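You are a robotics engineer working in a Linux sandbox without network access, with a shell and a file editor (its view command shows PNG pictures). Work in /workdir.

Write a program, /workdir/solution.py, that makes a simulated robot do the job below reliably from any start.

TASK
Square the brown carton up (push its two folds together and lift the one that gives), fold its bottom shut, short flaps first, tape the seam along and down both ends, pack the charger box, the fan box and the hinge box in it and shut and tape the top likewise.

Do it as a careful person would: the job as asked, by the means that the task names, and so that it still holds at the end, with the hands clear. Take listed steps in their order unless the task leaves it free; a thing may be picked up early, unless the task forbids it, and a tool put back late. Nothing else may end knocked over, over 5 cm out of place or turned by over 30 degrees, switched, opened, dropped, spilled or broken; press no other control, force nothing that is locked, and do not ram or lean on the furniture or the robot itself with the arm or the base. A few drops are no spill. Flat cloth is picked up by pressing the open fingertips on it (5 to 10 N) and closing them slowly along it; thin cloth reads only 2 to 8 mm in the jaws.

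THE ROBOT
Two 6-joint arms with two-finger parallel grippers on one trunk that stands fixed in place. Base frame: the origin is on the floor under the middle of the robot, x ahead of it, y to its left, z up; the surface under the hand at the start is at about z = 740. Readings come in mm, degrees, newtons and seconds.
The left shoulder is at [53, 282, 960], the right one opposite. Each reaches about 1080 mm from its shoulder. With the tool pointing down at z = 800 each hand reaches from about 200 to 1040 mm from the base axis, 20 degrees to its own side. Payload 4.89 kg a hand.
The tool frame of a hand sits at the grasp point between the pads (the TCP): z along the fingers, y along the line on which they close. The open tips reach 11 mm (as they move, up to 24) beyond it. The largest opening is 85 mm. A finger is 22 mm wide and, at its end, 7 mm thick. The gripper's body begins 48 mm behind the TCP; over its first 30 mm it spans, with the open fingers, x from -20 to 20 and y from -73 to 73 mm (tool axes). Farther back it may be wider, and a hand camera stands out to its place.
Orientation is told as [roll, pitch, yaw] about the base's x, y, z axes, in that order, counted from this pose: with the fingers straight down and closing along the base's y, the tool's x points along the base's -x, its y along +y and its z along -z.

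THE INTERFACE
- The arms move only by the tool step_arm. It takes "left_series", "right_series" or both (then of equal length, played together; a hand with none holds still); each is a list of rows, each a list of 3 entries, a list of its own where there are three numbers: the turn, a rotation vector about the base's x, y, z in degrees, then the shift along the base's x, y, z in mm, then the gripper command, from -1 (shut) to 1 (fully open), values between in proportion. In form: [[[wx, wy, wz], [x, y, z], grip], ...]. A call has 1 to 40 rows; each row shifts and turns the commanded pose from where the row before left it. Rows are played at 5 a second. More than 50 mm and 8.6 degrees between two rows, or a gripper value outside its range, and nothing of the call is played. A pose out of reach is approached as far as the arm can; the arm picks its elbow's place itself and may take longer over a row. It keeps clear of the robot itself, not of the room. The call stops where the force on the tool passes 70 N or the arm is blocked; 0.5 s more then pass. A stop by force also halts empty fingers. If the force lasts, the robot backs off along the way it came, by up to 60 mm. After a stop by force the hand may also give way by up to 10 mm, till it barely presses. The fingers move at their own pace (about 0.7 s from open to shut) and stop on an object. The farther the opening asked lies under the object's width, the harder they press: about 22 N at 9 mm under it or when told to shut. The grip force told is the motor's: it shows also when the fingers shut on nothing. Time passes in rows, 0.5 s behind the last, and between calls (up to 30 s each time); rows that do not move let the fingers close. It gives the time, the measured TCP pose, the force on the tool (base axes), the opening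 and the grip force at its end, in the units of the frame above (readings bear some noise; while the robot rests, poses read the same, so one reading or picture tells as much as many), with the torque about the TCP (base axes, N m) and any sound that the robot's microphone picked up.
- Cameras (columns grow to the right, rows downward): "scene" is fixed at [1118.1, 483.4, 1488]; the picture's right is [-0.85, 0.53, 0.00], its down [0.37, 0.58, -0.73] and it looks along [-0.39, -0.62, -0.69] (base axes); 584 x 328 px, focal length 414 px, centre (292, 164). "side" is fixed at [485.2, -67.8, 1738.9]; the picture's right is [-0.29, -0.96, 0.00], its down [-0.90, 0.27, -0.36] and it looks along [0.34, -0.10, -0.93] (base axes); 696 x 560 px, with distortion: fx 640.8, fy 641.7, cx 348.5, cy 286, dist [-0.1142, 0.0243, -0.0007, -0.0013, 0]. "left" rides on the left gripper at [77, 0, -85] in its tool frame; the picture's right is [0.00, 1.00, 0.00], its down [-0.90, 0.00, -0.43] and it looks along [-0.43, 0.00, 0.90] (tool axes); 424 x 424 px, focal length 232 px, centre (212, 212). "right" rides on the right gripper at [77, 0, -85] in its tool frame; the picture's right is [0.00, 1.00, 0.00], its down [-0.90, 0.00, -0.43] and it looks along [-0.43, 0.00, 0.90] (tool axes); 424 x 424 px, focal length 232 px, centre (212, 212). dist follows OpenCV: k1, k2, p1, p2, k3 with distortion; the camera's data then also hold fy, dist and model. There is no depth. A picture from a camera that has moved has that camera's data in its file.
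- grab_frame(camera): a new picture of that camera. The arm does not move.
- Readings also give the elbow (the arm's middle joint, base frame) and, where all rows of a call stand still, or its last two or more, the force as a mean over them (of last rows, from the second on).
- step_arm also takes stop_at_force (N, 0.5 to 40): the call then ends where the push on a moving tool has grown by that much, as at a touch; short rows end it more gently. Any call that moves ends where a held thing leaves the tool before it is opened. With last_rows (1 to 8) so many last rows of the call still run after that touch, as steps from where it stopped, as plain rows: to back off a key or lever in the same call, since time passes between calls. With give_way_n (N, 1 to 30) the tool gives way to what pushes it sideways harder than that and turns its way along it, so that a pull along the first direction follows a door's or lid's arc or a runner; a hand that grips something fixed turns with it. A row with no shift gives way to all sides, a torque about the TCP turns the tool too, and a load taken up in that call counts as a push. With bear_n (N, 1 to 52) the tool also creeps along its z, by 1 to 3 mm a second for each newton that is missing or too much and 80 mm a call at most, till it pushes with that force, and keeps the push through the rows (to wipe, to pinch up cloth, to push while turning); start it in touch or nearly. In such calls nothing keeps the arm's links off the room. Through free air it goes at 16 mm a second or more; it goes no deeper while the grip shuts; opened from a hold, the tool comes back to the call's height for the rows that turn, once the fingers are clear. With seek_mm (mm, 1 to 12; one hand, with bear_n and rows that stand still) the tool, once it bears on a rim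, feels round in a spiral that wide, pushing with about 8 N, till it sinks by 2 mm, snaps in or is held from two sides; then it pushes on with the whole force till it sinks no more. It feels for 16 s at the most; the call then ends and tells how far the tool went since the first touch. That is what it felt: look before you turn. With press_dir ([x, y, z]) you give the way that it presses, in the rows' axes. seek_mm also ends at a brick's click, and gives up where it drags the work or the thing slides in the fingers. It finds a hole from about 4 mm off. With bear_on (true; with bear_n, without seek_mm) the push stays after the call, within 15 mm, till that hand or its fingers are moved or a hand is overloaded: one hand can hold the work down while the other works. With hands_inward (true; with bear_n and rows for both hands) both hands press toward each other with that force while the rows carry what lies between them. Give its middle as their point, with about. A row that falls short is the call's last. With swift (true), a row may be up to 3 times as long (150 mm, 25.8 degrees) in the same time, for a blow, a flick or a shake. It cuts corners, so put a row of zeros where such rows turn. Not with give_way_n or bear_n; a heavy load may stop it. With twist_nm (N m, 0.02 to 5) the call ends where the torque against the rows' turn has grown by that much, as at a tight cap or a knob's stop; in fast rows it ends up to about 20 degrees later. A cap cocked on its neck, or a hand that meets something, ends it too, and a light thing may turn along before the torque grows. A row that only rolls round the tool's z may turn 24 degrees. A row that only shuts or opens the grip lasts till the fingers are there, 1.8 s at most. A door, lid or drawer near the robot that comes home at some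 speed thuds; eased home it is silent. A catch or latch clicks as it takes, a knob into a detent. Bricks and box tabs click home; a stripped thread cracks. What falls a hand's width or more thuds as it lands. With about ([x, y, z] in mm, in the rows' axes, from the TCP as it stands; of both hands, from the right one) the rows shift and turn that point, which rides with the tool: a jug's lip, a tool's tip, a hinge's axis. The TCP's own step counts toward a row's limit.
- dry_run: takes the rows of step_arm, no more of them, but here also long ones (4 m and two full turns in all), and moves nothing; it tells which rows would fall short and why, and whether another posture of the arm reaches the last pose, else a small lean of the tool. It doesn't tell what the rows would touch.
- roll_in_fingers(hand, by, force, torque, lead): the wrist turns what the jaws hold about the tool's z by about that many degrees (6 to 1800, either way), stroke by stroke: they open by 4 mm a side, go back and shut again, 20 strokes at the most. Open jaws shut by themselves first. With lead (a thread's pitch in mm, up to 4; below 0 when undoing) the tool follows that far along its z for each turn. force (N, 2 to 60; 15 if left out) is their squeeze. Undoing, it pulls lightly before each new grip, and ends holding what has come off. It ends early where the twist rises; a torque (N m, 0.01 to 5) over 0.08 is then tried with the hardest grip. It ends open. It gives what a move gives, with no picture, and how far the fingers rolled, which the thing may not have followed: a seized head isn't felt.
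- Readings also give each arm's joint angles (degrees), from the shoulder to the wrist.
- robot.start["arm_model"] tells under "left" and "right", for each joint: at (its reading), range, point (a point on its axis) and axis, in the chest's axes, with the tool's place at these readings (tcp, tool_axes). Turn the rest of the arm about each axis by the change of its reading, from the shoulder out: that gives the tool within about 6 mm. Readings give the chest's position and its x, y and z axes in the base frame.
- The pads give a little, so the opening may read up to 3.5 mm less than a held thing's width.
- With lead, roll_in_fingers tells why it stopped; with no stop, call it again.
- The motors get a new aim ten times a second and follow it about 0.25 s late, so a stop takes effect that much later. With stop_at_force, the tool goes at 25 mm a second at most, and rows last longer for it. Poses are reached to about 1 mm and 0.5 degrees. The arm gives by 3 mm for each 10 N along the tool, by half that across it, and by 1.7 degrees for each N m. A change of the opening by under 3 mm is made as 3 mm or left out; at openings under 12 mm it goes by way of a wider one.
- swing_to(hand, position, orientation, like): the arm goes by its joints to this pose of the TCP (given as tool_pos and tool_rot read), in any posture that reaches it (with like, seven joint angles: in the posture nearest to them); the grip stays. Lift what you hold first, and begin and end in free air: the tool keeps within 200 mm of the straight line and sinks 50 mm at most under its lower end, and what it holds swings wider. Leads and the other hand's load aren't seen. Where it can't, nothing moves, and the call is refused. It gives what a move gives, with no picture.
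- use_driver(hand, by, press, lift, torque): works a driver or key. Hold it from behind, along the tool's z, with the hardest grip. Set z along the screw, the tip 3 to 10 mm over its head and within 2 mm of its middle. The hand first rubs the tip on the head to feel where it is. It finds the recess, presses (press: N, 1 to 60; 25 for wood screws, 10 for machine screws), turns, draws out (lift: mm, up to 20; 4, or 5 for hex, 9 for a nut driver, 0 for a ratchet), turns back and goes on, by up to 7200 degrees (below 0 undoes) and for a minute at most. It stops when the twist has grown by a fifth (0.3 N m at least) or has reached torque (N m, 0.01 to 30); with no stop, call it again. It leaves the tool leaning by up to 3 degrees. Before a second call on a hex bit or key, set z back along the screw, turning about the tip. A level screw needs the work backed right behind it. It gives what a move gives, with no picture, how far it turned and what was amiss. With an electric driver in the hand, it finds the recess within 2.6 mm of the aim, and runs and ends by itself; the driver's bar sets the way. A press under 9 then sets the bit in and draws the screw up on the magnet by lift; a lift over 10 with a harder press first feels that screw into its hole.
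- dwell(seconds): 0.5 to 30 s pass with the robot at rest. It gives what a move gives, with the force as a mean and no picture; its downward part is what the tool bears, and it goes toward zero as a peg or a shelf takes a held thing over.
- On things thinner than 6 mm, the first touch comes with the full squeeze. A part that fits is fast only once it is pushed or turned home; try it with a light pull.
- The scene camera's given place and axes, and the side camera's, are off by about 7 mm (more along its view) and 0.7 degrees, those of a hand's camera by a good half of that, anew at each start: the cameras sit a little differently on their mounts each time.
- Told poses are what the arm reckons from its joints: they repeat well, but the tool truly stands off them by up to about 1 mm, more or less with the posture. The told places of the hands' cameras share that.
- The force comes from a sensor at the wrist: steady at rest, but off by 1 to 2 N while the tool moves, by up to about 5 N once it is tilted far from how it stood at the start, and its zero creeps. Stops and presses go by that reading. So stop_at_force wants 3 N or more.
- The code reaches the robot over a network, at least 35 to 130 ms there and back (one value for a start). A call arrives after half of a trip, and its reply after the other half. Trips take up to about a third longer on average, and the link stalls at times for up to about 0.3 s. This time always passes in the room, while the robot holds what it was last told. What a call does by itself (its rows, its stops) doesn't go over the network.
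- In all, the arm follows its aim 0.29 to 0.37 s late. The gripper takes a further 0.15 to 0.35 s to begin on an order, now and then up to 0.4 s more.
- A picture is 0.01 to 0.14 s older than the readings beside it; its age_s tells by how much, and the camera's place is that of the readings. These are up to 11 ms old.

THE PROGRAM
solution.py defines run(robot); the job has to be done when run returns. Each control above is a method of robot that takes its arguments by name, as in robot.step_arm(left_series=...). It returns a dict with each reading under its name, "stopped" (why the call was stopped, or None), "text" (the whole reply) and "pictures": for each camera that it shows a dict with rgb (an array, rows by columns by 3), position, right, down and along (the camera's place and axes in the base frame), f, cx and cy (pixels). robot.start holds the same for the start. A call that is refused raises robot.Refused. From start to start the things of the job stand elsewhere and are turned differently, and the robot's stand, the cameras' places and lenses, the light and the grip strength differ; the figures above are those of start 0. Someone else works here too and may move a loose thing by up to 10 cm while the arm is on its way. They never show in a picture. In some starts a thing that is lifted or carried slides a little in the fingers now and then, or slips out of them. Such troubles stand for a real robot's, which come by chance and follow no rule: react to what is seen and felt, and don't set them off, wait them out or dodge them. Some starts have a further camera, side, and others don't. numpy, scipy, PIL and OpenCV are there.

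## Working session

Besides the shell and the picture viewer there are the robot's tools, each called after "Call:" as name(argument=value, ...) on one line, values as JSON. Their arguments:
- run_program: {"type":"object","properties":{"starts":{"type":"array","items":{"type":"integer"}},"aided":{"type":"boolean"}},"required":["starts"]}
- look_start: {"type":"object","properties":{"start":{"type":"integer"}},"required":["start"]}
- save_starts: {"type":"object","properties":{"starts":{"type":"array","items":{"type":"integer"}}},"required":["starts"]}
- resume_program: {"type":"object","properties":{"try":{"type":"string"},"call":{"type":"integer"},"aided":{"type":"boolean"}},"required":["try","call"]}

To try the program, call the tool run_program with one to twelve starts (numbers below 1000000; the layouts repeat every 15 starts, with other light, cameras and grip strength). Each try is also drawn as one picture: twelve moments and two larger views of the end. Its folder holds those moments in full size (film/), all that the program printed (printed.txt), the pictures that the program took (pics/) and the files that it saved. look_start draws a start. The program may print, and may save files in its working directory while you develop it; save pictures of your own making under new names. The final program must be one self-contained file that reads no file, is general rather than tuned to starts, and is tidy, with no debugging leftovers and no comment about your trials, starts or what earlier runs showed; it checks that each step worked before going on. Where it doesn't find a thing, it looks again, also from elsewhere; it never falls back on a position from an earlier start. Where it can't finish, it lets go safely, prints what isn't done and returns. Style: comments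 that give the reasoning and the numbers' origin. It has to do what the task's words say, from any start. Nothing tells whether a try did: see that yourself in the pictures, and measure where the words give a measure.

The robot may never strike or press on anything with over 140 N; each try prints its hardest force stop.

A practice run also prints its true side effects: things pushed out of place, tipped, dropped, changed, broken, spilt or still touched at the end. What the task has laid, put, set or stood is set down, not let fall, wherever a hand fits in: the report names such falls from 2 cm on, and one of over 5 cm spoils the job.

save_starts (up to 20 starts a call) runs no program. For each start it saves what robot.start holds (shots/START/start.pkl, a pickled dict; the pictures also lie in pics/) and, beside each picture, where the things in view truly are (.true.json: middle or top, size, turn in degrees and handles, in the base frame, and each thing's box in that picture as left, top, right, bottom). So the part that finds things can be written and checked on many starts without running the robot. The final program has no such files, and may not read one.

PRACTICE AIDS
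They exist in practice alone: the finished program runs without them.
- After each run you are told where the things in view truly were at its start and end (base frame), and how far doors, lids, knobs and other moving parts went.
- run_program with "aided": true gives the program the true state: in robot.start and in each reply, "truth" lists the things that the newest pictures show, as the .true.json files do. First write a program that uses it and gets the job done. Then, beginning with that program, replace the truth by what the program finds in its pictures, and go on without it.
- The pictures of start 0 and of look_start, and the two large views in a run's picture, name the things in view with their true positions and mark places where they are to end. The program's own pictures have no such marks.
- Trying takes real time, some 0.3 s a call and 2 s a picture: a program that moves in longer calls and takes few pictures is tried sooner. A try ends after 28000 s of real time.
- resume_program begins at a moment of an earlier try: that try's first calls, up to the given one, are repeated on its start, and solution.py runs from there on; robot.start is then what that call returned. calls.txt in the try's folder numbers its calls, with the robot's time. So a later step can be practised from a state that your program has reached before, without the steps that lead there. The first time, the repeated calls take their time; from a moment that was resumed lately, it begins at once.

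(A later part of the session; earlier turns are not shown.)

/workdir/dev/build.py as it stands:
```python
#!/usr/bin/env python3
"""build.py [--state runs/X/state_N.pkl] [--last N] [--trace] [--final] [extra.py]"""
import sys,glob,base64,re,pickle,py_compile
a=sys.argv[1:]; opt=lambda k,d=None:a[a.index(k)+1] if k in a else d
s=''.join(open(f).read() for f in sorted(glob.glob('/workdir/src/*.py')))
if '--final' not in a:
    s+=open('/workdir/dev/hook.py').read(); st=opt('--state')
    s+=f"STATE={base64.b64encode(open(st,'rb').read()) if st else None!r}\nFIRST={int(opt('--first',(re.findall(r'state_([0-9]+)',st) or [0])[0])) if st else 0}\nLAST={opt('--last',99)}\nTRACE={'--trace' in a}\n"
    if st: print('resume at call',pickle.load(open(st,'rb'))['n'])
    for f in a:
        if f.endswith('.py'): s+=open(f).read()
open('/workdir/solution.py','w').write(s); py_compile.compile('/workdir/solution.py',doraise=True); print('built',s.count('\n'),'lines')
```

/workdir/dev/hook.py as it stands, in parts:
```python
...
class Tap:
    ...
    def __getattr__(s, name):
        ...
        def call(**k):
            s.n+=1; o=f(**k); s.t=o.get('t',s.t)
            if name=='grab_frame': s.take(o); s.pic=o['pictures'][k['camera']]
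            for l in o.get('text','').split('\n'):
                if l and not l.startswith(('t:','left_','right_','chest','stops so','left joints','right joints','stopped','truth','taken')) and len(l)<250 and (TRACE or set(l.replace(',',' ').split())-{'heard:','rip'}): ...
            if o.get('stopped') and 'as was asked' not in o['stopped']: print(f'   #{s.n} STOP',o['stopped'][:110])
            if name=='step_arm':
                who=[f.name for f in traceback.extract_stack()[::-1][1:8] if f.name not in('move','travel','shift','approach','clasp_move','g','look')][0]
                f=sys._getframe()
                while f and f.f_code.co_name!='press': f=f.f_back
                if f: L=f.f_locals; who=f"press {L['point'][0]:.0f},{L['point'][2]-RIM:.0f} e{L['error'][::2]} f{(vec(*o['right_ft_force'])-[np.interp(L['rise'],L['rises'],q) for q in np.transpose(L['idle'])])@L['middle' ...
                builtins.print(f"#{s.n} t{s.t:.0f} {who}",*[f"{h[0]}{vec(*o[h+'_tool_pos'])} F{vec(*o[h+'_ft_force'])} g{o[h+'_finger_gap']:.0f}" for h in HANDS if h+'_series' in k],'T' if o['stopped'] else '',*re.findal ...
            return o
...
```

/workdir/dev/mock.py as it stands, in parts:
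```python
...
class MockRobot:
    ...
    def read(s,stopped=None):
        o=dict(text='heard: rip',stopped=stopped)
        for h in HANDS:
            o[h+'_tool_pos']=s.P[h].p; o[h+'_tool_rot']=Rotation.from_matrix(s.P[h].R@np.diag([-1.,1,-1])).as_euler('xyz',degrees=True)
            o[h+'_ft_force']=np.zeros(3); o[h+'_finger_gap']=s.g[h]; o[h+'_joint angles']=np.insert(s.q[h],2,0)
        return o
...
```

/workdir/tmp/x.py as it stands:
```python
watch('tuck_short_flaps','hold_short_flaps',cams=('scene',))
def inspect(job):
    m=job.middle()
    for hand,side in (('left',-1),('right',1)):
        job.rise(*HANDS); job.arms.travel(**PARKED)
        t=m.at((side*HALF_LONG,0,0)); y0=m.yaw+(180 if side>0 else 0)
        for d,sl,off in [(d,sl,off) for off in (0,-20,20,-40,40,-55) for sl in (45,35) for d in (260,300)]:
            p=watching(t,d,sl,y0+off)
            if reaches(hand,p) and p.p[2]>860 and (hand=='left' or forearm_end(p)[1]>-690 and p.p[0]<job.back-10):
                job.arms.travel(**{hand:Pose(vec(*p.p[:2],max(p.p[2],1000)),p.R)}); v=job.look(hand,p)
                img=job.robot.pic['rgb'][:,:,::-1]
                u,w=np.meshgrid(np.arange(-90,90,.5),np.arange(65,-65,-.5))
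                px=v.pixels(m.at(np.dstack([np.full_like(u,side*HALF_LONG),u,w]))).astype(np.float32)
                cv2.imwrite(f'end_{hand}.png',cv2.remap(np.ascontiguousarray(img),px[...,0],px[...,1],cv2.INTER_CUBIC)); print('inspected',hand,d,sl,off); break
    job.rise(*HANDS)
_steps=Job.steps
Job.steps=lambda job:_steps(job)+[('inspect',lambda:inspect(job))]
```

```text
truly, at the start (base frame, mm): brown carton middle [820.0, -227.0, 742.0], turned -116.0 degrees; charger box middle [820.0, -4.0, 758.0], turned 86.0 degrees; brown carton inside top [780.0, -207.0, 818.0], turned -116.0 degrees; fan box middle [685.0, -36.0, 752.0], turned 35.0 degrees; hinge box middle [938.0, -6.0, 753.0], turned 77.0 degrees; green plug middle [836.0, 160.0, 746.0], turned 1.0 degrees; brown carton back bottom flap middle [673.0, -321.0, 751.0], turned to 0.0 degrees (shut 90.0, open 0.0); white plug middle [866.0, 184.0, 746.0], turned 1.0 degrees; red plug middle [894.0, 152.0, 747.0], turned 179.0 degrees; brown carton back wall middle [753.0, -361.0, 751.0], turned to 178.0 degrees (shut 90.0, open 0.0); yellow plug middle [926.0, 184.0, 746.0], turned 1.0 degrees; brown carton left bottom flap middle [759.0, -158.0, 748.0], turned to 0.0 degrees (shut 90.0, open 0.0); blue plug middle [956.0, 152.0, 747.0], turned 1.0 degrees; brown carton front bottom flap middle [740.0, -187.0, 742.0], turned to 0.0 degrees (shut 90.0, open 0.0); brown carton back top flap middle [832.0, -401.0, 751.0], turned to 0.0 degrees (shut 90.0, open 0.0); red tape gun middle [789.0, -579.0, 769.0], turned 7.0 degrees
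truly, at the end (base frame, mm): brown carton middle [820.0, -227.0, 742.0], turned -116.0 degrees; charger box middle [820.0, -4.0, 758.0], turned 86.0 degrees; brown carton inside top [780.0, -207.0, 818.0], turned -116.0 degrees; fan box middle [685.0, -36.0, 752.0], turned 35.0 degrees; hinge box middle [938.0, -6.0, 753.0], turned 77.0 degrees; green plug middle [836.0, 160.0, 746.0], turned 1.0 degrees; brown carton back bottom flap middle [673.0, -321.0, 751.0], turned to 0.0 degrees (shut 90.0, open 0.0); white plug middle [866.0, 184.0, 746.0], turned 1.0 degrees; red plug middle [894.0, 152.0, 747.0], turned 179.0 degrees; brown carton back wall middle [753.0, -361.0, 751.0], turned to 178.0 degrees (shut 90.0, open 0.0); yellow plug middle [926.0, 184.0, 746.0], turned 1.0 degrees; brown carton left bottom flap middle [759.0, -158.0, 748.0], turned to 0.0 degrees (shut 90.0, open 0.0); blue plug middle [956.0, 152.0, 747.0], turned 1.0 degrees; brown carton front bottom flap middle [740.0, -187.0, 742.0], turned to 0.0 degrees (shut 90.0, open 0.0); brown carton back top flap middle [832.0, -401.0, 751.0], turned to 0.0 degrees (shut 90.0, open 0.0); red tape gun middle [789.0, -579.0, 769.0], turned 7.0 degrees
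truly, parts that move: brown carton back bottom flap turns from 90 (shut) to 0 (open) degrees: 0 at the start, 0 to 0 on the way, 0 at the end; brown carton back wall turns from 90 (shut) to 0 (open) degrees: 178 at the start, 178 to 178 on the way, 178 at the end; brown carton left bottom flap turns from 90 (shut) to 0 (open) degrees: 0 at the start, 0 to 0 on the way, 0 at the end; brown carton front bottom flap turns from 90 (shut) to 0 (open) degrees: 0 at the start, 0 to 0 on the way, 0 at the end; brown carton back top flap turns from 90 (shut) to 0 (open) degrees: 0 at the start, 0 to 0 on the way, 0 at the end
Traceback (most recent call last):
  File "solution.py", line 1693, in run
    if not job.do(what,loud(what,step)): return say('FAILED',what)
           ~~~~~~^^^^^^^^^^^^^^^^^^^^^^
  File "solution.py", line 1584, in do
    step()
    ~~~~^^
  File "solution.py", line 1687, in g
    try: step()
         ~~~~^^
  File "solution.py", line 811, in survey
    self.arms.settle(*HANDS)
    ~~~~~~~~~~~~~~~~^^^^^^^^
  File "solution.py", line 221, in settle
    self.note(self.robot.dwell(seconds=0.5))
              ~~~~~~~~~~~~~~~~^^^^^^^^^^^^^
  File "solution.py", line 1621, in call
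    s.n+=1; o=f(**k); s.t=o.get('t',s.t)
              ^
UnboundLocalError: cannot access local variable 'f' where it is not associated with a value

start 37: the program crashed; ended at 0 s after 0 calls; force stops 0; side effects: none; picture: runs/050_start37/film.png
truly, at the start (base frame, mm): brown carton middle [806.0, -189.0, 742.0], turned -108.0 degrees; charger box middle [704.0, 26.0, 758.0], turned 37.0 degrees; brown carton inside top [764.0, -175.0, 818.0], turned -108.0 degrees; fan box middle [889.0, 37.0, 752.0], turned 124.0 degrees; hinge box middle [1009.0, 36.0, 753.0], turned -74.0 degrees; brown carton back bottom flap middle [675.0, -304.0, 751.0], turned to 0.0 degrees (shut 90.0, open 0.0); brown carton back wall middle [759.0, -332.0, 751.0], turned to 178.0 degrees (shut 90.0, open 0.0); brown carton back top flap middle [844.0, -359.0, 751.0], turned to 0.0 degrees (shut 90.0, open 0.0); brown carton front bottom flap middle [722.0, -162.0, 742.0], turned to 0.0 degrees (shut 90.0, open 0.0); green plug middle [836.0, 160.0, 746.0], turned 1.0 degrees; brown carton left bottom flap middle [736.0, -130.0, 748.0], turned to 0.0 degrees (shut 90.0, open 0.0); white plug middle [866.0, 184.0, 746.0], turned 1.0 degrees; brown carton left wall middle [817.0, -156.0, 748.0], turned to 2.0 degrees (shut 90.0, open 0.0); red plug middle [894.0, 152.0, 747.0], turned 179.0 degrees; brown carton front top flap middle [891.0, -217.0, 742.0], turned to 0.0 degrees (shut 90.0, open 0.0); red tape gun middle [853.0, -604.0, 769.0], turned 16.0 degrees
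truly, at the end (base frame, mm): brown carton middle [806.0, -189.0, 742.0], turned -108.0 degrees; charger box middle [704.0, 26.0, 758.0], turned 37.0 degrees; brown carton inside top [764.0, -175.0, 818.0], turned -108.0 degrees; fan box middle [889.0, 37.0, 752.0], turned 124.0 degrees; hinge box middle [1009.0, 36.0, 753.0], turned -74.0 degrees; brown carton back bottom flap middle [675.0, -304.0, 751.0], turned to 0.0 degrees (shut 90.0, open 0.0); brown carton back wall middle [759.0, -332.0, 751.0], turned to 178.0 degrees (shut 90.0, open 0.0); brown carton back top flap middle [844.0, -359.0, 751.0], turned to 0.0 degrees (shut 90.0, open 0.0); brown carton front bottom flap middle [722.0, -162.0, 742.0], turned to 0.0 degrees (shut 90.0, open 0.0); green plug middle [836.0, 160.0, 746.0], turned 1.0 degrees; brown carton left bottom flap middle [736.0, -130.0, 748.0], turned to 0.0 degrees (shut 90.0, open 0.0); white plug middle [866.0, 184.0, 746.0], turned 1.0 degrees; brown carton left wall middle [817.0, -156.0, 748.0], turned to 2.0 degrees (shut 90.0, open 0.0); red plug middle [894.0, 152.0, 747.0], turned 179.0 degrees; brown carton front top flap middle [891.0, -217.0, 742.0], turned to 0.0 degrees (shut 90.0, open 0.0); red tape gun middle [853.0, -604.0, 769.0], turned 16.0 degrees
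truly, parts that move: brown carton back bottom flap turns from 90 (shut) to 0 (open) degrees: 0 at the start, 0 to 0 on the way, 0 at the end; brown carton back wall turns from 90 (shut) to 0 (open) degrees: 178 at the start, 178 to 178 on the way, 178 at the end; brown carton back top flap turns from 90 (shut) to 0 (open) degrees: 0 at the start, 0 to 0 on the way, 0 at the end; brown carton front bottom flap turns from 90 (shut) to 0 (open) degrees: 0 at the start, 0 to 0 on the way, 0 at the end; brown carton left bottom flap turns from 90 (shut) to 0 (open) degrees: 0 at the start, 0 to 0 on the way, 0 at the end; brown carton left wall turns from 90 (shut) to 0 (open) degrees: 2 at the start, 2 to 2 on the way, 2 at the end; brown carton front top flap turns from 90 (shut) to 0 (open) degrees: 0 at the start, 0 to 0 on the way, 0 at the end
Traceback (most recent call last):
  File "solution.py", line 1693, in run
    if not job.do(what,loud(what,step)): return say('FAILED',what)
           ~~~~~~^^^^^^^^^^^^^^^^^^^^^^
  File "solution.py", line 1584, in do
    step()
    ~~~~^^
  File "solution.py", line 1687, in g
    try: step()
         ~~~~^^
  File "solution.py", line 811, in survey
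    self.arms.settle(*HANDS)
    ~~~~~~~~~~~~~~~~^^^^^^^^
  File "solution.py", line 221, in settle
    self.note(self.robot.dwell(seconds=0.5))
              ~~~~~~~~~~~~~~~~^^^^^^^^^^^^^
  File "solution.py", line 1621, in call
    s.n+=1; o=f(**k); s.t=o.get('t',s.t)
              ^
UnboundLocalError: cannot access local variable 'f' where it is not associated with a value

start 38: the program crashed; ended at 0 s after 0 calls; force stops 0; side effects: none; picture: runs/050_start38/film.png
truly, at the start (base frame, mm): brown carton middle [805.0, -181.0, 742.0], turned -88.0 degrees; charger box middle [729.0, 41.0, 758.0], turned -157.0 degrees; brown carton inside top [761.0, -183.0, 818.0], turned -88.0 degrees; fan box middle [862.0, 31.0, 752.0], turned 8.0 degrees; hinge box middle [1016.0, 48.0, 753.0], turned -34.0 degrees; brown carton back bottom flap middle [722.0, -335.0, 751.0], turned to 0.0 degrees (shut 90.0, open 0.0); brown carton front bottom flap middle [716.0, -185.0, 742.0], turned to 0.0 degrees (shut 90.0, open 0.0); brown carton left bottom flap middle [719.0, -150.0, 748.0], turned to 0.0 degrees (shut 90.0, open 0.0); brown carton back wall middle [811.0, -331.0, 751.0], turned to 178.0 degrees (shut 90.0, open 0.0); brown carton left wall middle [804.0, -146.0, 748.0], turned to 2.0 degrees (shut 90.0, open 0.0); brown carton back top flap middle [900.0, -327.0, 751.0], turned to 0.0 degrees (shut 90.0, open 0.0); brown carton front top flap middle [894.0, -178.0, 742.0], turned to 0.0 degrees (shut 90.0, open 0.0); brown carton left top flap middle [889.0, -143.0, 748.0], turned to 0.0 degrees (shut 90.0, open 0.0)
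truly, at the end (base frame, mm): brown carton middle [805.0, -181.0, 742.0], turned -88.0 degrees; charger box middle [729.0, 41.0, 758.0], turned -157.0 degrees; brown carton inside top [761.0, -183.0, 818.0], turned -88.0 degrees; fan box middle [862.0, 31.0, 752.0], turned 8.0 degrees; hinge box middle [1016.0, 48.0, 753.0], turned -34.0 degrees; brown carton back bottom flap middle [722.0, -335.0, 751.0], turned to 0.0 degrees (shut 90.0, open 0.0); brown carton front bottom flap middle [716.0, -185.0, 742.0], turned to 0.0 degrees (shut 90.0, open 0.0); brown carton left bottom flap middle [719.0, -150.0, 748.0], turned to 0.0 degrees (shut 90.0, open 0.0); brown carton back wall middle [811.0, -331.0, 751.0], turned to 178.0 degrees (shut 90.0, open 0.0); brown carton left wall middle [804.0, -146.0, 748.0], turned to 2.0 degrees (shut 90.0, open 0.0); brown carton back top flap middle [900.0, -327.0, 751.0], turned to 0.0 degrees (shut 90.0, open 0.0); brown carton front top flap middle [894.0, -178.0, 742.0], turned to 0.0 degrees (shut 90.0, open 0.0); brown carton left top flap middle [889.0, -143.0, 748.0], turned to 0.0 degrees (shut 90.0, open 0.0)
truly, parts that move: brown carton back bottom flap turns from 90 (shut) to 0 (open) degrees: 0 at the start, 0 to 0 on the way, 0 at the end; brown carton front bottom flap turns from 90 (shut) to 0 (open) degrees: 0 at the start, 0 to 0 on the way, 0 at the end; brown carton left bottom flap turns from 90 (shut) to 0 (open) degrees: 0 at the start, 0 to 0 on the way, 0 at the end; brown carton back wall turns from 90 (shut) to 0 (open) degrees: 178 at the start, 178 to 178 on the way, 178 at the end; brown carton left wall turns from 90 (shut) to 0 (open) degrees: 2 at the start, 2 to 2 on the way, 2 at the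 end; brown carton back top flap turns from 90 (shut) to 0 (open) degrees: 0 at the start, 0 to 0 on the way, 0 at the end; brown carton front top flap turns from 90 (shut) to 0 (open) degrees: 0 at the start, 0 to 0 on the way, 0 at the end; brown carton left top flap turns from 90 (shut) to 0 (open) degrees: 0 at the start, 0 to 0 on the way, 0 at the end
Traceback (most recent call last):
  File "solution.py", line 1693, in run
    if not job.do(what,loud(what,step)): return say('FAILED',what)
           ~~~~~~^^^^^^^^^^^^^^^^^^^^^^
  File "solution.py", line 1584, in do
    step()
    ~~~~^^
  File "solution.py", line 1687, in g
    try: step()
         ~~~~^^
  File "solution.py", line 811, in survey
    self.arms.settle(*HANDS)
    ~~~~~~~~~~~~~~~~^^^^^^^^
  File "solution.py", line 221, in settle
    self.note(self.robot.dwell(seconds=0.5))
              ~~~~~~~~~~~~~~~~^^^^^^^^^^^^^
  File "solution.py", line 1621, in call
    s.n+=1; o=f(**k); s.t=o.get('t',s.t)
              ^
UnboundLocalError: cannot access local variable 'f' where it is not associated with a value

start 39: the program crashed; ended at 0 s after 0 calls; force stops 0; side effects: none; picture: runs/050_start39/film.png
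truly, at the start (base frame, mm): brown carton middle [845.0, -165.0, 742.0], turned -90.0 degrees; charger box middle [689.0, 61.0, 758.0], turned -96.0 degrees; brown carton inside top [800.0, -165.0, 818.0], turned -90.0 degrees; fan box middle [776.0, 18.0, 752.0], turned -93.0 degrees; hinge box middle [957.0, 44.0, 753.0], turned 134.0 degrees; green plug middle [886.0, 160.0, 746.0], turned 1.0 degrees; brown carton back bottom flap middle [756.0, -315.0, 751.0], turned to 0.0 degrees (shut 90.0, open 0.0); white plug middle [916.0, 184.0, 746.0], turned 1.0 degrees; red plug middle [944.0, 152.0, 747.0], turned 179.0 degrees; brown carton front bottom flap middle [756.0, -165.0, 742.0], turned to 0.0 degrees (shut 90.0, open 0.0); brown carton back wall middle [845.0, -315.0, 751.0], turned to 178.0 degrees (shut 90.0, open 0.0); yellow plug middle [976.0, 184.0, 746.0], turned 1.0 degrees; brown carton right wall middle [845.0, -350.0, 744.0], turned to 2.0 degrees (shut 90.0, open 0.0); brown carton left bottom flap middle [760.0, -130.0, 748.0], turned to 0.0 degrees (shut 90.0, open 0.0)
truly, at the end (base frame, mm): brown carton middle [845.0, -165.0, 742.0], turned -90.0 degrees; charger box middle [689.0, 61.0, 758.0], turned -96.0 degrees; brown carton inside top [800.0, -165.0, 818.0], turned -90.0 degrees; fan box middle [776.0, 18.0, 752.0], turned -93.0 degrees; hinge box middle [957.0, 44.0, 753.0], turned 134.0 degrees; green plug middle [886.0, 160.0, 746.0], turned 1.0 degrees; brown carton back bottom flap middle [756.0, -315.0, 751.0], turned to 0.0 degrees (shut 90.0, open 0.0); white plug middle [916.0, 184.0, 746.0], turned 1.0 degrees; red plug middle [944.0, 152.0, 747.0], turned 179.0 degrees; brown carton front bottom flap middle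 [756.0, -165.0, 742.0], turned to 0.0 degrees (shut 90.0, open 0.0); brown carton back wall middle [845.0, -315.0, 751.0], turned to 178.0 degrees (shut 90.0, open 0.0); yellow plug middle [976.0, 184.0, 746.0], turned 1.0 degrees; brown carton right wall middle [845.0, -350.0, 744.0], turned to 2.0 degrees (shut 90.0, open 0.0); brown carton left bottom flap middle [760.0, -130.0, 748.0], turned to 0.0 degrees (shut 90.0, open 0.0)
truly, parts that move: brown carton back bottom flap turns from 90 (shut) to 0 (open) degrees: 0 at the start, 0 to 0 on the way, 0 at the end; brown carton front bottom flap turns from 90 (shut) to 0 (open) degrees: 0 at the start, 0 to 0 on the way, 0 at the end; brown carton back wall turns from 90 (shut) to 0 (open) degrees: 178 at the start, 178 to 178 on the way, 178 at the end; brown carton right wall turns from 90 (shut) to 0 (open) degrees: 2 at the start, 2 to 2 on the way, 2 at the end; brown carton left bottom flap turns from 90 (shut) to 0 (open) degrees: 0 at the start, 0 to 0 on the way, 0 at the end
Traceback (most recent call last):
  File "solution.py", line 1693, in run
    if not job.do(what,loud(what,step)): return say('FAILED',what)
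           ~~~~~~^^^^^^^^^^^^^^^^^^^^^^
  File "solution.py", line 1584, in do
    step()
    ~~~~^^
  File "solution.py", line 1687, in g
    try: step()
         ~~~~^^
  File "solution.py", line 811, in survey
    self.arms.settle(*HANDS)
    ~~~~~~~~~~~~~~~~^^^^^^^^
  File "solution.py", line 221, in settle
    self.note(self.robot.dwell(seconds=0.5))
              ~~~~~~~~~~~~~~~~^^^^^^^^^^^^^
  File "solution.py", line 1621, in call
    s.n+=1; o=f(**k); s.t=o.get('t',s.t)
              ^
UnboundLocalError: cannot access local variable 'f' where it is not associated with a value

start 40: the program crashed; ended at 0 s after 0 calls; force stops 0; side effects: none; picture: runs/050_start40/film.png
truly, at the start (base frame, mm): brown carton middle [790.0, -234.0, 742.0], turned -75.0 degrees; charger box middle [712.0, -14.0, 758.0], turned -91.0 degrees; brown carton inside top [747.0, -246.0, 818.0], turned -75.0 degrees; fan box middle [803.0, -52.0, 752.0], turned 168.0 degrees; hinge box middle [951.0, -35.0, 753.0], turned 127.0 degrees; brown carton back bottom flap middle [743.0, -402.0, 751.0], turned to 0.0 degrees (shut 90.0, open 0.0); brown carton front bottom flap middle [704.0, -257.0, 742.0], turned to 0.0 degrees (shut 90.0, open 0.0); brown carton left bottom flap middle [699.0, -222.0, 748.0], turned to 0.0 degrees (shut 90.0, open 0.0); brown carton back wall middle [829.0, -379.0, 751.0], turned to 178.0 degrees (shut 90.0, open 0.0); brown carton left wall middle [781.0, -200.0, 748.0], turned to 2.0 degrees (shut 90.0, open 0.0); brown carton back top flap middle [914.0, -356.0, 751.0], turned to 0.0 degrees (shut 90.0, open 0.0); green plug middle [886.0, 110.0, 746.0], turned 1.0 degrees; brown carton front top flap middle [876.0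, -211.0, 742.0], turned to 0.0 degrees (shut 90.0, open 0.0); brown carton left top flap middle [863.0, -178.0, 748.0], turned to 0.0 degrees (shut 90.0, open 0.0); white plug middle [916.0, 134.0, 746.0], turned 1.0 degrees; red plug middle [944.0, 102.0, 747.0], turned 179.0 degrees
truly, at the end (base frame, mm): brown carton middle [790.0, -234.0, 742.0], turned -75.0 degrees; charger box middle [712.0, -14.0, 758.0], turned -91.0 degrees; brown carton inside top [747.0, -246.0, 818.0], turned -75.0 degrees; fan box middle [803.0, -52.0, 752.0], turned 168.0 degrees; hinge box middle [951.0, -35.0, 753.0], turned 127.0 degrees; brown carton back bottom flap middle [743.0, -402.0, 751.0], turned to 0.0 degrees (shut 90.0, open 0.0); brown carton front bottom flap middle [704.0, -257.0, 742.0], turned to 0.0 degrees (shut 90.0, open 0.0); brown carton left bottom flap middle [699.0, -222.0, 748.0], turned to 0.0 degrees (shut 90.0, open 0.0); brown carton back wall middle [829.0, -379.0, 751.0], turned to 178.0 degrees (shut 90.0, open 0.0); brown carton left wall middle [781.0, -200.0, 748.0], turned to 2.0 degrees (shut 90.0, open 0.0); brown carton back top flap middle [914.0, -356.0, 751.0], turned to 0.0 degrees (shut 90.0, open 0.0); green plug middle [886.0, 110.0, 746.0], turned 1.0 degrees; brown carton front top flap middle [876.0, -211.0, 742.0], turned to 0.0 degrees (shut 90.0, open 0.0); brown carton left top flap middle [863.0, -178.0, 748.0], turned to 0.0 degrees (shut 90.0, open 0.0); white plug middle [916.0, 134.0, 746.0], turned 1.0 degrees; red plug middle [944.0, 102.0, 747.0], turned 179.0 degrees
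truly, parts that move: brown carton back bottom flap turns from 90 (shut) to 0 (open) degrees: 0 at the start, 0 to 0 on the way, 0 at the end; brown carton front bottom flap turns from 90 (shut) to 0 (open) degrees: 0 at the start, 0 to 0 on the way, 0 at the end; brown carton left bottom flap turns from 90 (shut) to 0 (open) degrees: 0 at the start, 0 to 0 on the way, 0 at the end; brown carton back wall turns from 90 (shut) to 0 (open) degrees: 178 at the start, 178 to 178 on the way, 178 at the end; brown carton left wall turns from 90 (shut) to 0 (open) degrees: 2 at the start, 2 to 2 on the way, 2 at the end; brown carton back top flap turns from 90 (shut) to 0 (open) degrees: 0 at the start, 0 to 0 on the way, 0 at the end; brown carton front top flap turns from 90 (shut) to 0 (open) degrees: 0 at the start, 0 to 0 on the way, 0 at the end; brown carton left top flap turns from 90 (shut) to 0 (open) degrees: 0 at the start, 0 to 0 on the way, 0 at the end
Traceback (most recent call last):
  File "solution.py", line 1693, in run
    if not job.do(what,loud(what,step)): return say('FAILED',what)
           ~~~~~~^^^^^^^^^^^^^^^^^^^^^^
  File "solution.py", line 1584, in do
    step()
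    ~~~~^^
  File "solution.py", line 1687, in g
    try: step()
         ~~~~^^
  File "solution.py", line 811, in survey
    self.arms.settle(*HANDS)
    ~~~~~~~~~~~~~~~~^^^^^^^^
  File "solution.py", line 221, in settle
    self.note(self.robot.dwell(seconds=0.5))
              ~~~~~~~~~~~~~~~~^^^^^^^^^^^^^
  File "solution.py", line 1621, in call
    s.n+=1; o=f(**k); s.t=o.get('t',s.t)
              ^
UnboundLocalError: cannot access local variable 'f' where it is not associated with a value

start 41: the program crashed; ended at 0 s after 0 calls; force stops 0; side effects: none; picture: runs/050_start41/film.png
truly, at the start (base frame, mm): brown carton middle [809.0, -188.0, 742.0], turned -88.0 degrees; charger box middle [682.0, 26.0, 758.0], turned 126.0 degrees; brown carton inside top [764.0, -190.0, 818.0], turned -88.0 degrees; fan box middle [853.0, 1.0, 752.0], turned 25.0 degrees; hinge box middle [982.0, 36.0, 753.0], turned -48.0 degrees; brown carton back bottom flap middle [727.0, -342.0, 751.0], turned to 0.0 degrees (shut 90.0, open 0.0); brown carton back wall middle [816.0, -338.0, 751.0], turned to 178.0 degrees (shut 90.0, open 0.0); brown carton front bottom flap middle [720.0, -192.0, 742.0], turned to 0.0 degrees (shut 90.0, open 0.0); brown carton left bottom flap middle [723.0, -157.0, 748.0], turned to 0.0 degrees (shut 90.0, open 0.0); red tape gun middle [804.0, -622.0, 769.0], turned -10.0 degrees; green plug middle [836.0, 160.0, 746.0], turned 1.0 degrees; brown carton back top flap middle [904.0, -334.0, 751.0], turned to 0.0 degrees (shut 90.0, open 0.0)
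truly, at the end (base frame, mm): brown carton middle [809.0, -188.0, 742.0], turned -88.0 degrees; charger box middle [682.0, 26.0, 758.0], turned 126.0 degrees; brown carton inside top [764.0, -190.0, 818.0], turned -88.0 degrees; fan box middle [853.0, 1.0, 752.0], turned 25.0 degrees; hinge box middle [982.0, 36.0, 753.0], turned -48.0 degrees; brown carton back bottom flap middle [727.0, -342.0, 751.0], turned to 0.0 degrees (shut 90.0, open 0.0); brown carton back wall middle [816.0, -338.0, 751.0], turned to 178.0 degrees (shut 90.0, open 0.0); brown carton front bottom flap middle [720.0, -192.0, 742.0], turned to 0.0 degrees (shut 90.0, open 0.0); brown carton left bottom flap middle [723.0, -157.0, 748.0], turned to 0.0 degrees (shut 90.0, open 0.0); red tape gun middle [804.0, -622.0, 769.0], turned -10.0 degrees; green plug middle [836.0, 160.0, 746.0], turned 1.0 degrees; brown carton back top flap middle [904.0, -334.0, 751.0], turned to 0.0 degrees (shut 90.0, open 0.0)
truly, parts that move: brown carton back bottom flap turns from 90 (shut) to 0 (open) degrees: 0 at the start, 0 to 0 on the way, 0 at the end; brown carton back wall turns from 90 (shut) to 0 (open) degrees: 178 at the start, 178 to 178 on the way, 178 at the end; brown carton front bottom flap turns from 90 (shut) to 0 (open) degrees: 0 at the start, 0 to 0 on the way, 0 at the end; brown carton left bottom flap turns from 90 (shut) to 0 (open) degrees: 0 at the start, 0 to 0 on the way, 0 at the end; brown carton back top flap turns from 90 (shut) to 0 (open) degrees: 0 at the start, 0 to 0 on the way, 0 at the end
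Traceback (most recent call last):
  File "solution.py", line 1693, in run
    if not job.do(what,loud(what,step)): return say('FAILED',what)
           ~~~~~~^^^^^^^^^^^^^^^^^^^^^^
  File "solution.py", line 1584, in do
    step()
    ~~~~^^
  File "solution.py", line 1687, in g
    try: step()
         ~~~~^^
  File "solution.py", line 811, in survey
    self.arms.settle(*HANDS)
    ~~~~~~~~~~~~~~~~^^^^^^^^
  File "solution.py", line 221, in settle
    self.note(self.robot.dwell(seconds=0.5))
              ~~~~~~~~~~~~~~~~^^^^^^^^^^^^^
  File "solution.py", line 1621, in call
    s.n+=1; o=f(**k); s.t=o.get('t',s.t)
              ^
UnboundLocalError: cannot access local variable 'f' where it is not associated with a value

start 42: the program crashed; ended at 0 s after 0 calls; force stops 0; side effects: none; picture: runs/050_start42/film.png
truly, at the start (base frame, mm): brown carton middle [815.0, -164.0, 742.0], turned -87.0 degrees; charger box middle [663.0, 12.0, 758.0], turned 98.0 degrees; brown carton inside top [770.0, -166.0, 818.0], turned -87.0 degrees; fan box middle [776.0, 17.0, 752.0], turned 101.0 degrees; hinge box middle [955.0, 66.0, 753.0], turned -172.0 degrees; brown carton back bottom flap middle [733.0, -318.0, 751.0], turned to 0.0 degrees (shut 90.0, open 0.0); brown carton back wall middle [822.0, -314.0, 751.0], turned to 178.0 degrees (shut 90.0, open 0.0); green plug middle [836.0, 160.0, 746.0], turned 1.0 degrees; white plug middle [866.0, 184.0, 746.0], turned 1.0 degrees; brown carton front bottom flap middle [726.0, -168.0, 742.0], turned to 0.0 degrees (shut 90.0, open 0.0); brown carton back top flap middle [911.0, -309.0, 751.0], turned to 0.0 degrees (shut 90.0, open 0.0); red tape gun middle [833.0, -561.0, 769.0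], turned 3.0 degrees; red plug middle [894.0, 152.0, 747.0], turned 179.0 degrees; brown carton left bottom flap middle [728.0, -133.0, 748.0], turned to 0.0 degrees (shut 90.0, open 0.0); yellow plug middle [926.0, 184.0, 746.0], turned 1.0 degrees; brown carton left wall middle [813.0, -129.0, 748.0], turned to 2.0 degrees (shut 90.0, open 0.0)
truly, at the end (base frame, mm): brown carton middle [815.0, -164.0, 742.0], turned -87.0 degrees; charger box middle [663.0, 12.0, 758.0], turned 98.0 degrees; brown carton inside top [770.0, -166.0, 818.0], turned -87.0 degrees; fan box middle [776.0, 17.0, 752.0], turned 101.0 degrees; hinge box middle [955.0, 66.0, 753.0], turned -172.0 degrees; brown carton back bottom flap middle [733.0, -318.0, 751.0], turned to 0.0 degrees (shut 90.0, open 0.0); brown carton back wall middle [822.0, -314.0, 751.0], turned to 178.0 degrees (shut 90.0, open 0.0); green plug middle [836.0, 160.0, 746.0], turned 1.0 degrees; white plug middle [866.0, 184.0, 746.0], turned 1.0 degrees; brown carton front bottom flap middle [726.0, -168.0, 742.0], turned to 0.0 degrees (shut 90.0, open 0.0); brown carton back top flap middle [911.0, -309.0, 751.0], turned to 0.0 degrees (shut 90.0, open 0.0); red tape gun middle [833.0, -561.0, 769.0], turned 3.0 degrees; red plug middle [894.0, 152.0, 747.0], turned 179.0 degrees; brown carton left bottom flap middle [728.0, -133.0, 748.0], turned to 0.0 degrees (shut 90.0, open 0.0); yellow plug middle [926.0, 184.0, 746.0], turned 1.0 degrees; brown carton left wall middle [813.0, -129.0, 748.0], turned to 2.0 degrees (shut 90.0, open 0.0)
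truly, parts that move: brown carton back bottom flap turns from 90 (shut) to 0 (open) degrees: 0 at the start, 0 to 0 on the way, 0 at the end; brown carton back wall turns from 90 (shut) to 0 (open) degrees: 178 at the start, 178 to 178 on the way, 178 at the end; brown carton front bottom flap turns from 90 (shut) to 0 (open) degrees: 0 at the start, 0 to 0 on the way, 0 at the end; brown carton back top flap turns from 90 (shut) to 0 (open) degrees: 0 at the start, 0 to 0 on the way, 0 at the end; brown carton left bottom flap turns from 90 (shut) to 0 (open) degrees: 0 at the start, 0 to 0 on the way, 0 at the end; brown carton left wall turns from 90 (shut) to 0 (open) degrees: 2 at the start, 2 to 2 on the way, 2 at the end
Traceback (most recent call last):
  File "solution.py", line 1693, in run
    if not job.do(what,loud(what,step)): return say('FAILED',what)
           ~~~~~~^^^^^^^^^^^^^^^^^^^^^^
  File "solution.py", line 1584, in do
    step()
    ~~~~^^
  File "solution.py", line 1687, in g
    try: step()
         ~~~~^^
  File "solution.py", line 811, in survey
    self.arms.settle(*HANDS)
    ~~~~~~~~~~~~~~~~^^^^^^^^
  File "solution.py", line 221, in settle
    self.note(self.robot.dwell(seconds=0.5))
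              ~~~~~~~~~~~~~~~~^^^^^^^^^^^^^
  File "solution.py", line 1621, in call
    s.n+=1; o=f(**k); s.t=o.get('t',s.t)
              ^
UnboundLocalError: cannot access local variable 'f' where it is not associated with a value
```

```bash
cd /workdir; python3 - <<'E'
s=open('dev/hook.py').read()
s=s.replace("""                f=sys._getframe()
                while f and f.f_code.co_name!='press': f=f.f_back
                if f: L=f.f_locals; who=""","""                fr=sys._getframe()
                while fr and fr.f_code.co_name!='press': fr=fr.f_back
                if fr: L=fr.f_locals; who=""")
open('dev/hook.py','w').write(s)
E
grep -n "fr=" dev/hook.py | cut -c1-150; python3 dev/build.py tmp/x.py; cat dev/mock.py | head -60; python3 -m pyflakes solution.py 2>/dev/null | head
```

```text
31:                fr=sys._getframe()
32:                while fr and fr.f_code.co_name!='press': fr=fr.f_back
built 1729 lines
"""kinematic mock: runs the job with truth for vision; reports reach problems and clearances"""
exec(open('/workdir/dev/v.py').read()); exec(open('/workdir/dev/col2.py').read())
import sys,traceback
LAY=pickle.load(open('/workdir/tmp/layouts.pkl','rb'))
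def callers(n=4):
    return '<'.join([f.name for f in traceback.extract_stack()[::-1] if f.filename.startswith('/workdir/src') and f.name not in('move','travel','shift','approach','<dictcomp>','<lambda>','do','clasp_move','look')][:n])
class MockRobot:
    class Refused(Exception): pass
    def __init__(s):
        s.P={'left':Pose(vec(670,256,1038),tool_axes(-Z,-X)),'right':Pose(vec(661,-312,1048),tool_axes(-Z,-X))}; s.g=dict.fromkeys(HANDS,85.); s.notes={}; s.t=0; s.job=None
        s.q={h:joints_for(h,s.P[h]) for h in HANDS}; s.start=s.read()
    def note(s,k,v=0):
        k=k+' '+callers(2); s.notes[k]=min(s.notes.get(k,1e9),v)
    def read(s,stopped=None):
        o=dict(text='heard: rip',stopped=stopped)
        for h in HANDS:
            o[h+'_tool_pos']=s.P[h].p; o[h+'_tool_rot']=Rotation.from_matrix(s.P[h].R@np.diag([-1.,1,-1])).as_euler('xyz',degrees=True)
            o[h+'_ft_force']=np.zeros(3); o[h+'_finger_gap']=s.g[h]; o[h+'_joint angles']=np.insert(s.q[h],2,0)
        return o
    def dwell(s,seconds): s.t+=seconds+.6; return s.read()
    def step_arm(s,stop_at_force=None,**k):
        rows={h:k[h+'_series'] for h in HANDS if h+'_series' in k}; n=len(next(iter(rows.values()))); s.t+=.7
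        stepmm=max(np.linalg.norm(r[0][1]) for r in rows.values()); c=callers(1)
        expect=stop_at_force and (stepmm<2.01 and stop_at_force<=6 and c!='tuck' or c=='take_between' and stop_at_force==8)
        for i in range(int(n*.5)+1 if expect else n):
            d=0
            for h,r in rows.items():
                w,t,g=r[i]; assert np.linalg.norm(w)<=8.6 and np.linalg.norm(t)<=50
                s.P[h]=Pose(s.P[h].p+t,Rotation.from_rotvec(np.radians(w)).as_matrix()@s.P[h].R); s.g[h]=(g+1)*42.5; d=max(d,np.linalg.norm(t))
                q=joints_for(h,s.P[h])
                if q is None: s.note('UNREACHABLE '+h,-1)
                else:
                    if np.abs(q-s.q[h]).max()>60: s.note('JUMP '+h,-np.abs(q-s.q[h]).max())
                    s.q[h]=q
            s.t+=max(.2,d/25 if stop_at_force else 0)
            if i%3==0 or i==n-1: s.check()
        if s.job and callers(1)=='grip':
            c=callers(2); j=s.job
            if 'take_gun' in c: s.w=21
            elif 'take_box' in c: s.w=s.g['right']+5
            else: s.w=0
        s.g['right']=max(s.g['right'],getattr(s,'w',0))
        return s.read('as was asked' if expect else None)
    def check(s):
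        A,B=[balls(h,s.P[h],s.g[h]) for h in HANDS]
        if A is None or B is None: return
        gun=getattr(s,'w',0)==21
        if gun: B=np.vstack([B,gunballs(s.P['right']@gun_in_hand())])
        d=dist(A[::2],B[::2]) if np.linalg.norm(s.P['left'].p-s.P['right'].p)<520 else 99
        if d<4:
            a,b=parts('left',s.P['left'],s.g['left']),parts('right',s.P['right'],s.g['right']); k=min(((dist(a[i],b[j]),i,j) for i in a for j in b))
            s.note(f'arms {k[1]}-{k[2]}',d)
            if 'v' in sys.argv: print(k,callers(3),s.job.middle().local(s.P['left'].p),s.job.middle().local(s.P['right'].p))
        d=(B[:,1]-B[:,3]).min()-s.wall
        if d<15: s.note('wall',d)
        fe=forearm_end(s.P['right'])
        if fe[2]>1000 and fe[1]-s.wall<100: s.note('switch',fe[1]-s.wall)
        for h in HANDS:
            C=balls(h,s.P[h],s.g[h],('tips',))
            d=boxd(C,(s.job.edge,-800,0),(1300,900,740))
```

```bash
cd /workdir; python3 - <<'E'
s=open('dev/hook.py').read()
s=s.replace("""                if fr: L=fr.f_locals; who=""","""                with contextlib.suppress(Exception): L=fr.f_locals; who=""")
open('dev/hook.py','w').write(s)
E
python3 dev/build.py --last 1 tmp/x.py
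```

```text
built 1729 lines
```

Call:
run_program(starts=[30], aided=true)

```text
start 30: the program ran to its end; ended at 5 s after 5 calls; force stops 0; side effects: none; picture: runs/051_start30/film.png
truly, at the start (base frame, mm): brown carton middle [795.0, -165.0, 742.0], turned -90.0 degrees; charger box middle [682.0, 46.0, 758.0], turned 109.0 degrees; brown carton inside top [750.0, -165.0, 818.0], turned -90.0 degrees; fan box middle [1026.0, 4.0, 752.0], turned 82.0 degrees; hinge box middle [956.0, 53.0, 753.0], turned -87.0 degrees; brown carton back bottom flap middle [706.0, -315.0, 751.0], turned to 0.0 degrees (shut 90.0, open 0.0); brown carton back wall middle [795.0, -315.0, 751.0], turned to 178.0 degrees (shut 90.0, open 0.0); brown carton front bottom flap middle [706.0, -165.0, 742.0], turned to 0.0 degrees (shut 90.0, open 0.0); brown carton left bottom flap middle [710.0, -130.0, 748.0], turned to 0.0 degrees (shut 90.0, open 0.0); green plug middle [836.0, 160.0, 746.0], turned 1.0 degrees; brown carton back top flap middle [884.0, -315.0, 751.0], turned to 0.0 degrees (shut 90.0, open 0.0); brown carton left wall middle [795.0, -130.0, 748.0], turned to 2.0 degrees (shut 90.0, open 0.0); white plug middle [866.0, 184.0, 746.0], turned 1.0 degrees; red tape gun middle [809.0, -573.0, 769.0], turned 5.0 degrees; red plug middle [894.0, 152.0, 747.0], turned 179.0 degrees; brown carton front top flap middle [884.0, -165.0, 742.0], turned to 0.0 degrees (shut 90.0, open 0.0)
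truly, at the end (base frame, mm): brown carton middle [795.0, -165.0, 742.0], turned -90.0 degrees; charger box middle [682.0, 46.0, 758.0], turned 109.0 degrees; brown carton inside top [750.0, -165.0, 818.0], turned -90.0 degrees; fan box middle [1026.0, 4.0, 752.0], turned 82.0 degrees; hinge box middle [956.0, 53.0, 753.0], turned -87.0 degrees; brown carton back bottom flap middle [706.0, -315.0, 751.0], turned to 0.0 degrees (shut 90.0, open 0.0); brown carton back wall middle [795.0, -315.0, 751.0], turned to 178.0 degrees (shut 90.0, open 0.0); brown carton left bottom flap middle [710.0, -130.0, 748.0], turned to 0.0 degrees (shut 90.0, open 0.0); red tape gun middle [809.0, -573.0, 769.0], turned 5.0 degrees
truly, parts that move: brown carton back bottom flap turns from 90 (shut) to 0 (open) degrees: 0 at the start, 0 to 0 on the way, 0 at the end; brown carton back wall turns from 90 (shut) to 0 (open) degrees: 178 at the start, 178 to 178 on the way, 178 at the end; brown carton front bottom flap turns from 90 (shut) to 0 (open) degrees: 0 at the start, 0 to 0 on the way, 0 at the end; brown carton left bottom flap turns from 90 (shut) to 0 (open) degrees: 0 at the start, 0 to 0 on the way, 0 at the end; brown carton back top flap turns from 90 (shut) to 0 (open) degrees: 0 at the start, 0 to 0 on the way, 0 at the end; brown carton left wall turns from 90 (shut) to 0 (open) degrees: 2 at the start, 2 to 2 on the way, 2 at the end; brown carton front top flap turns from 90 (shut) to 0 (open) degrees: 0 at the start, 0 to 0 on the way, 0 at the end
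DONE
```

```bash
cd /workdir; python3 dev/build.py tmp/x.py
```

```text
built 1729 lines
```

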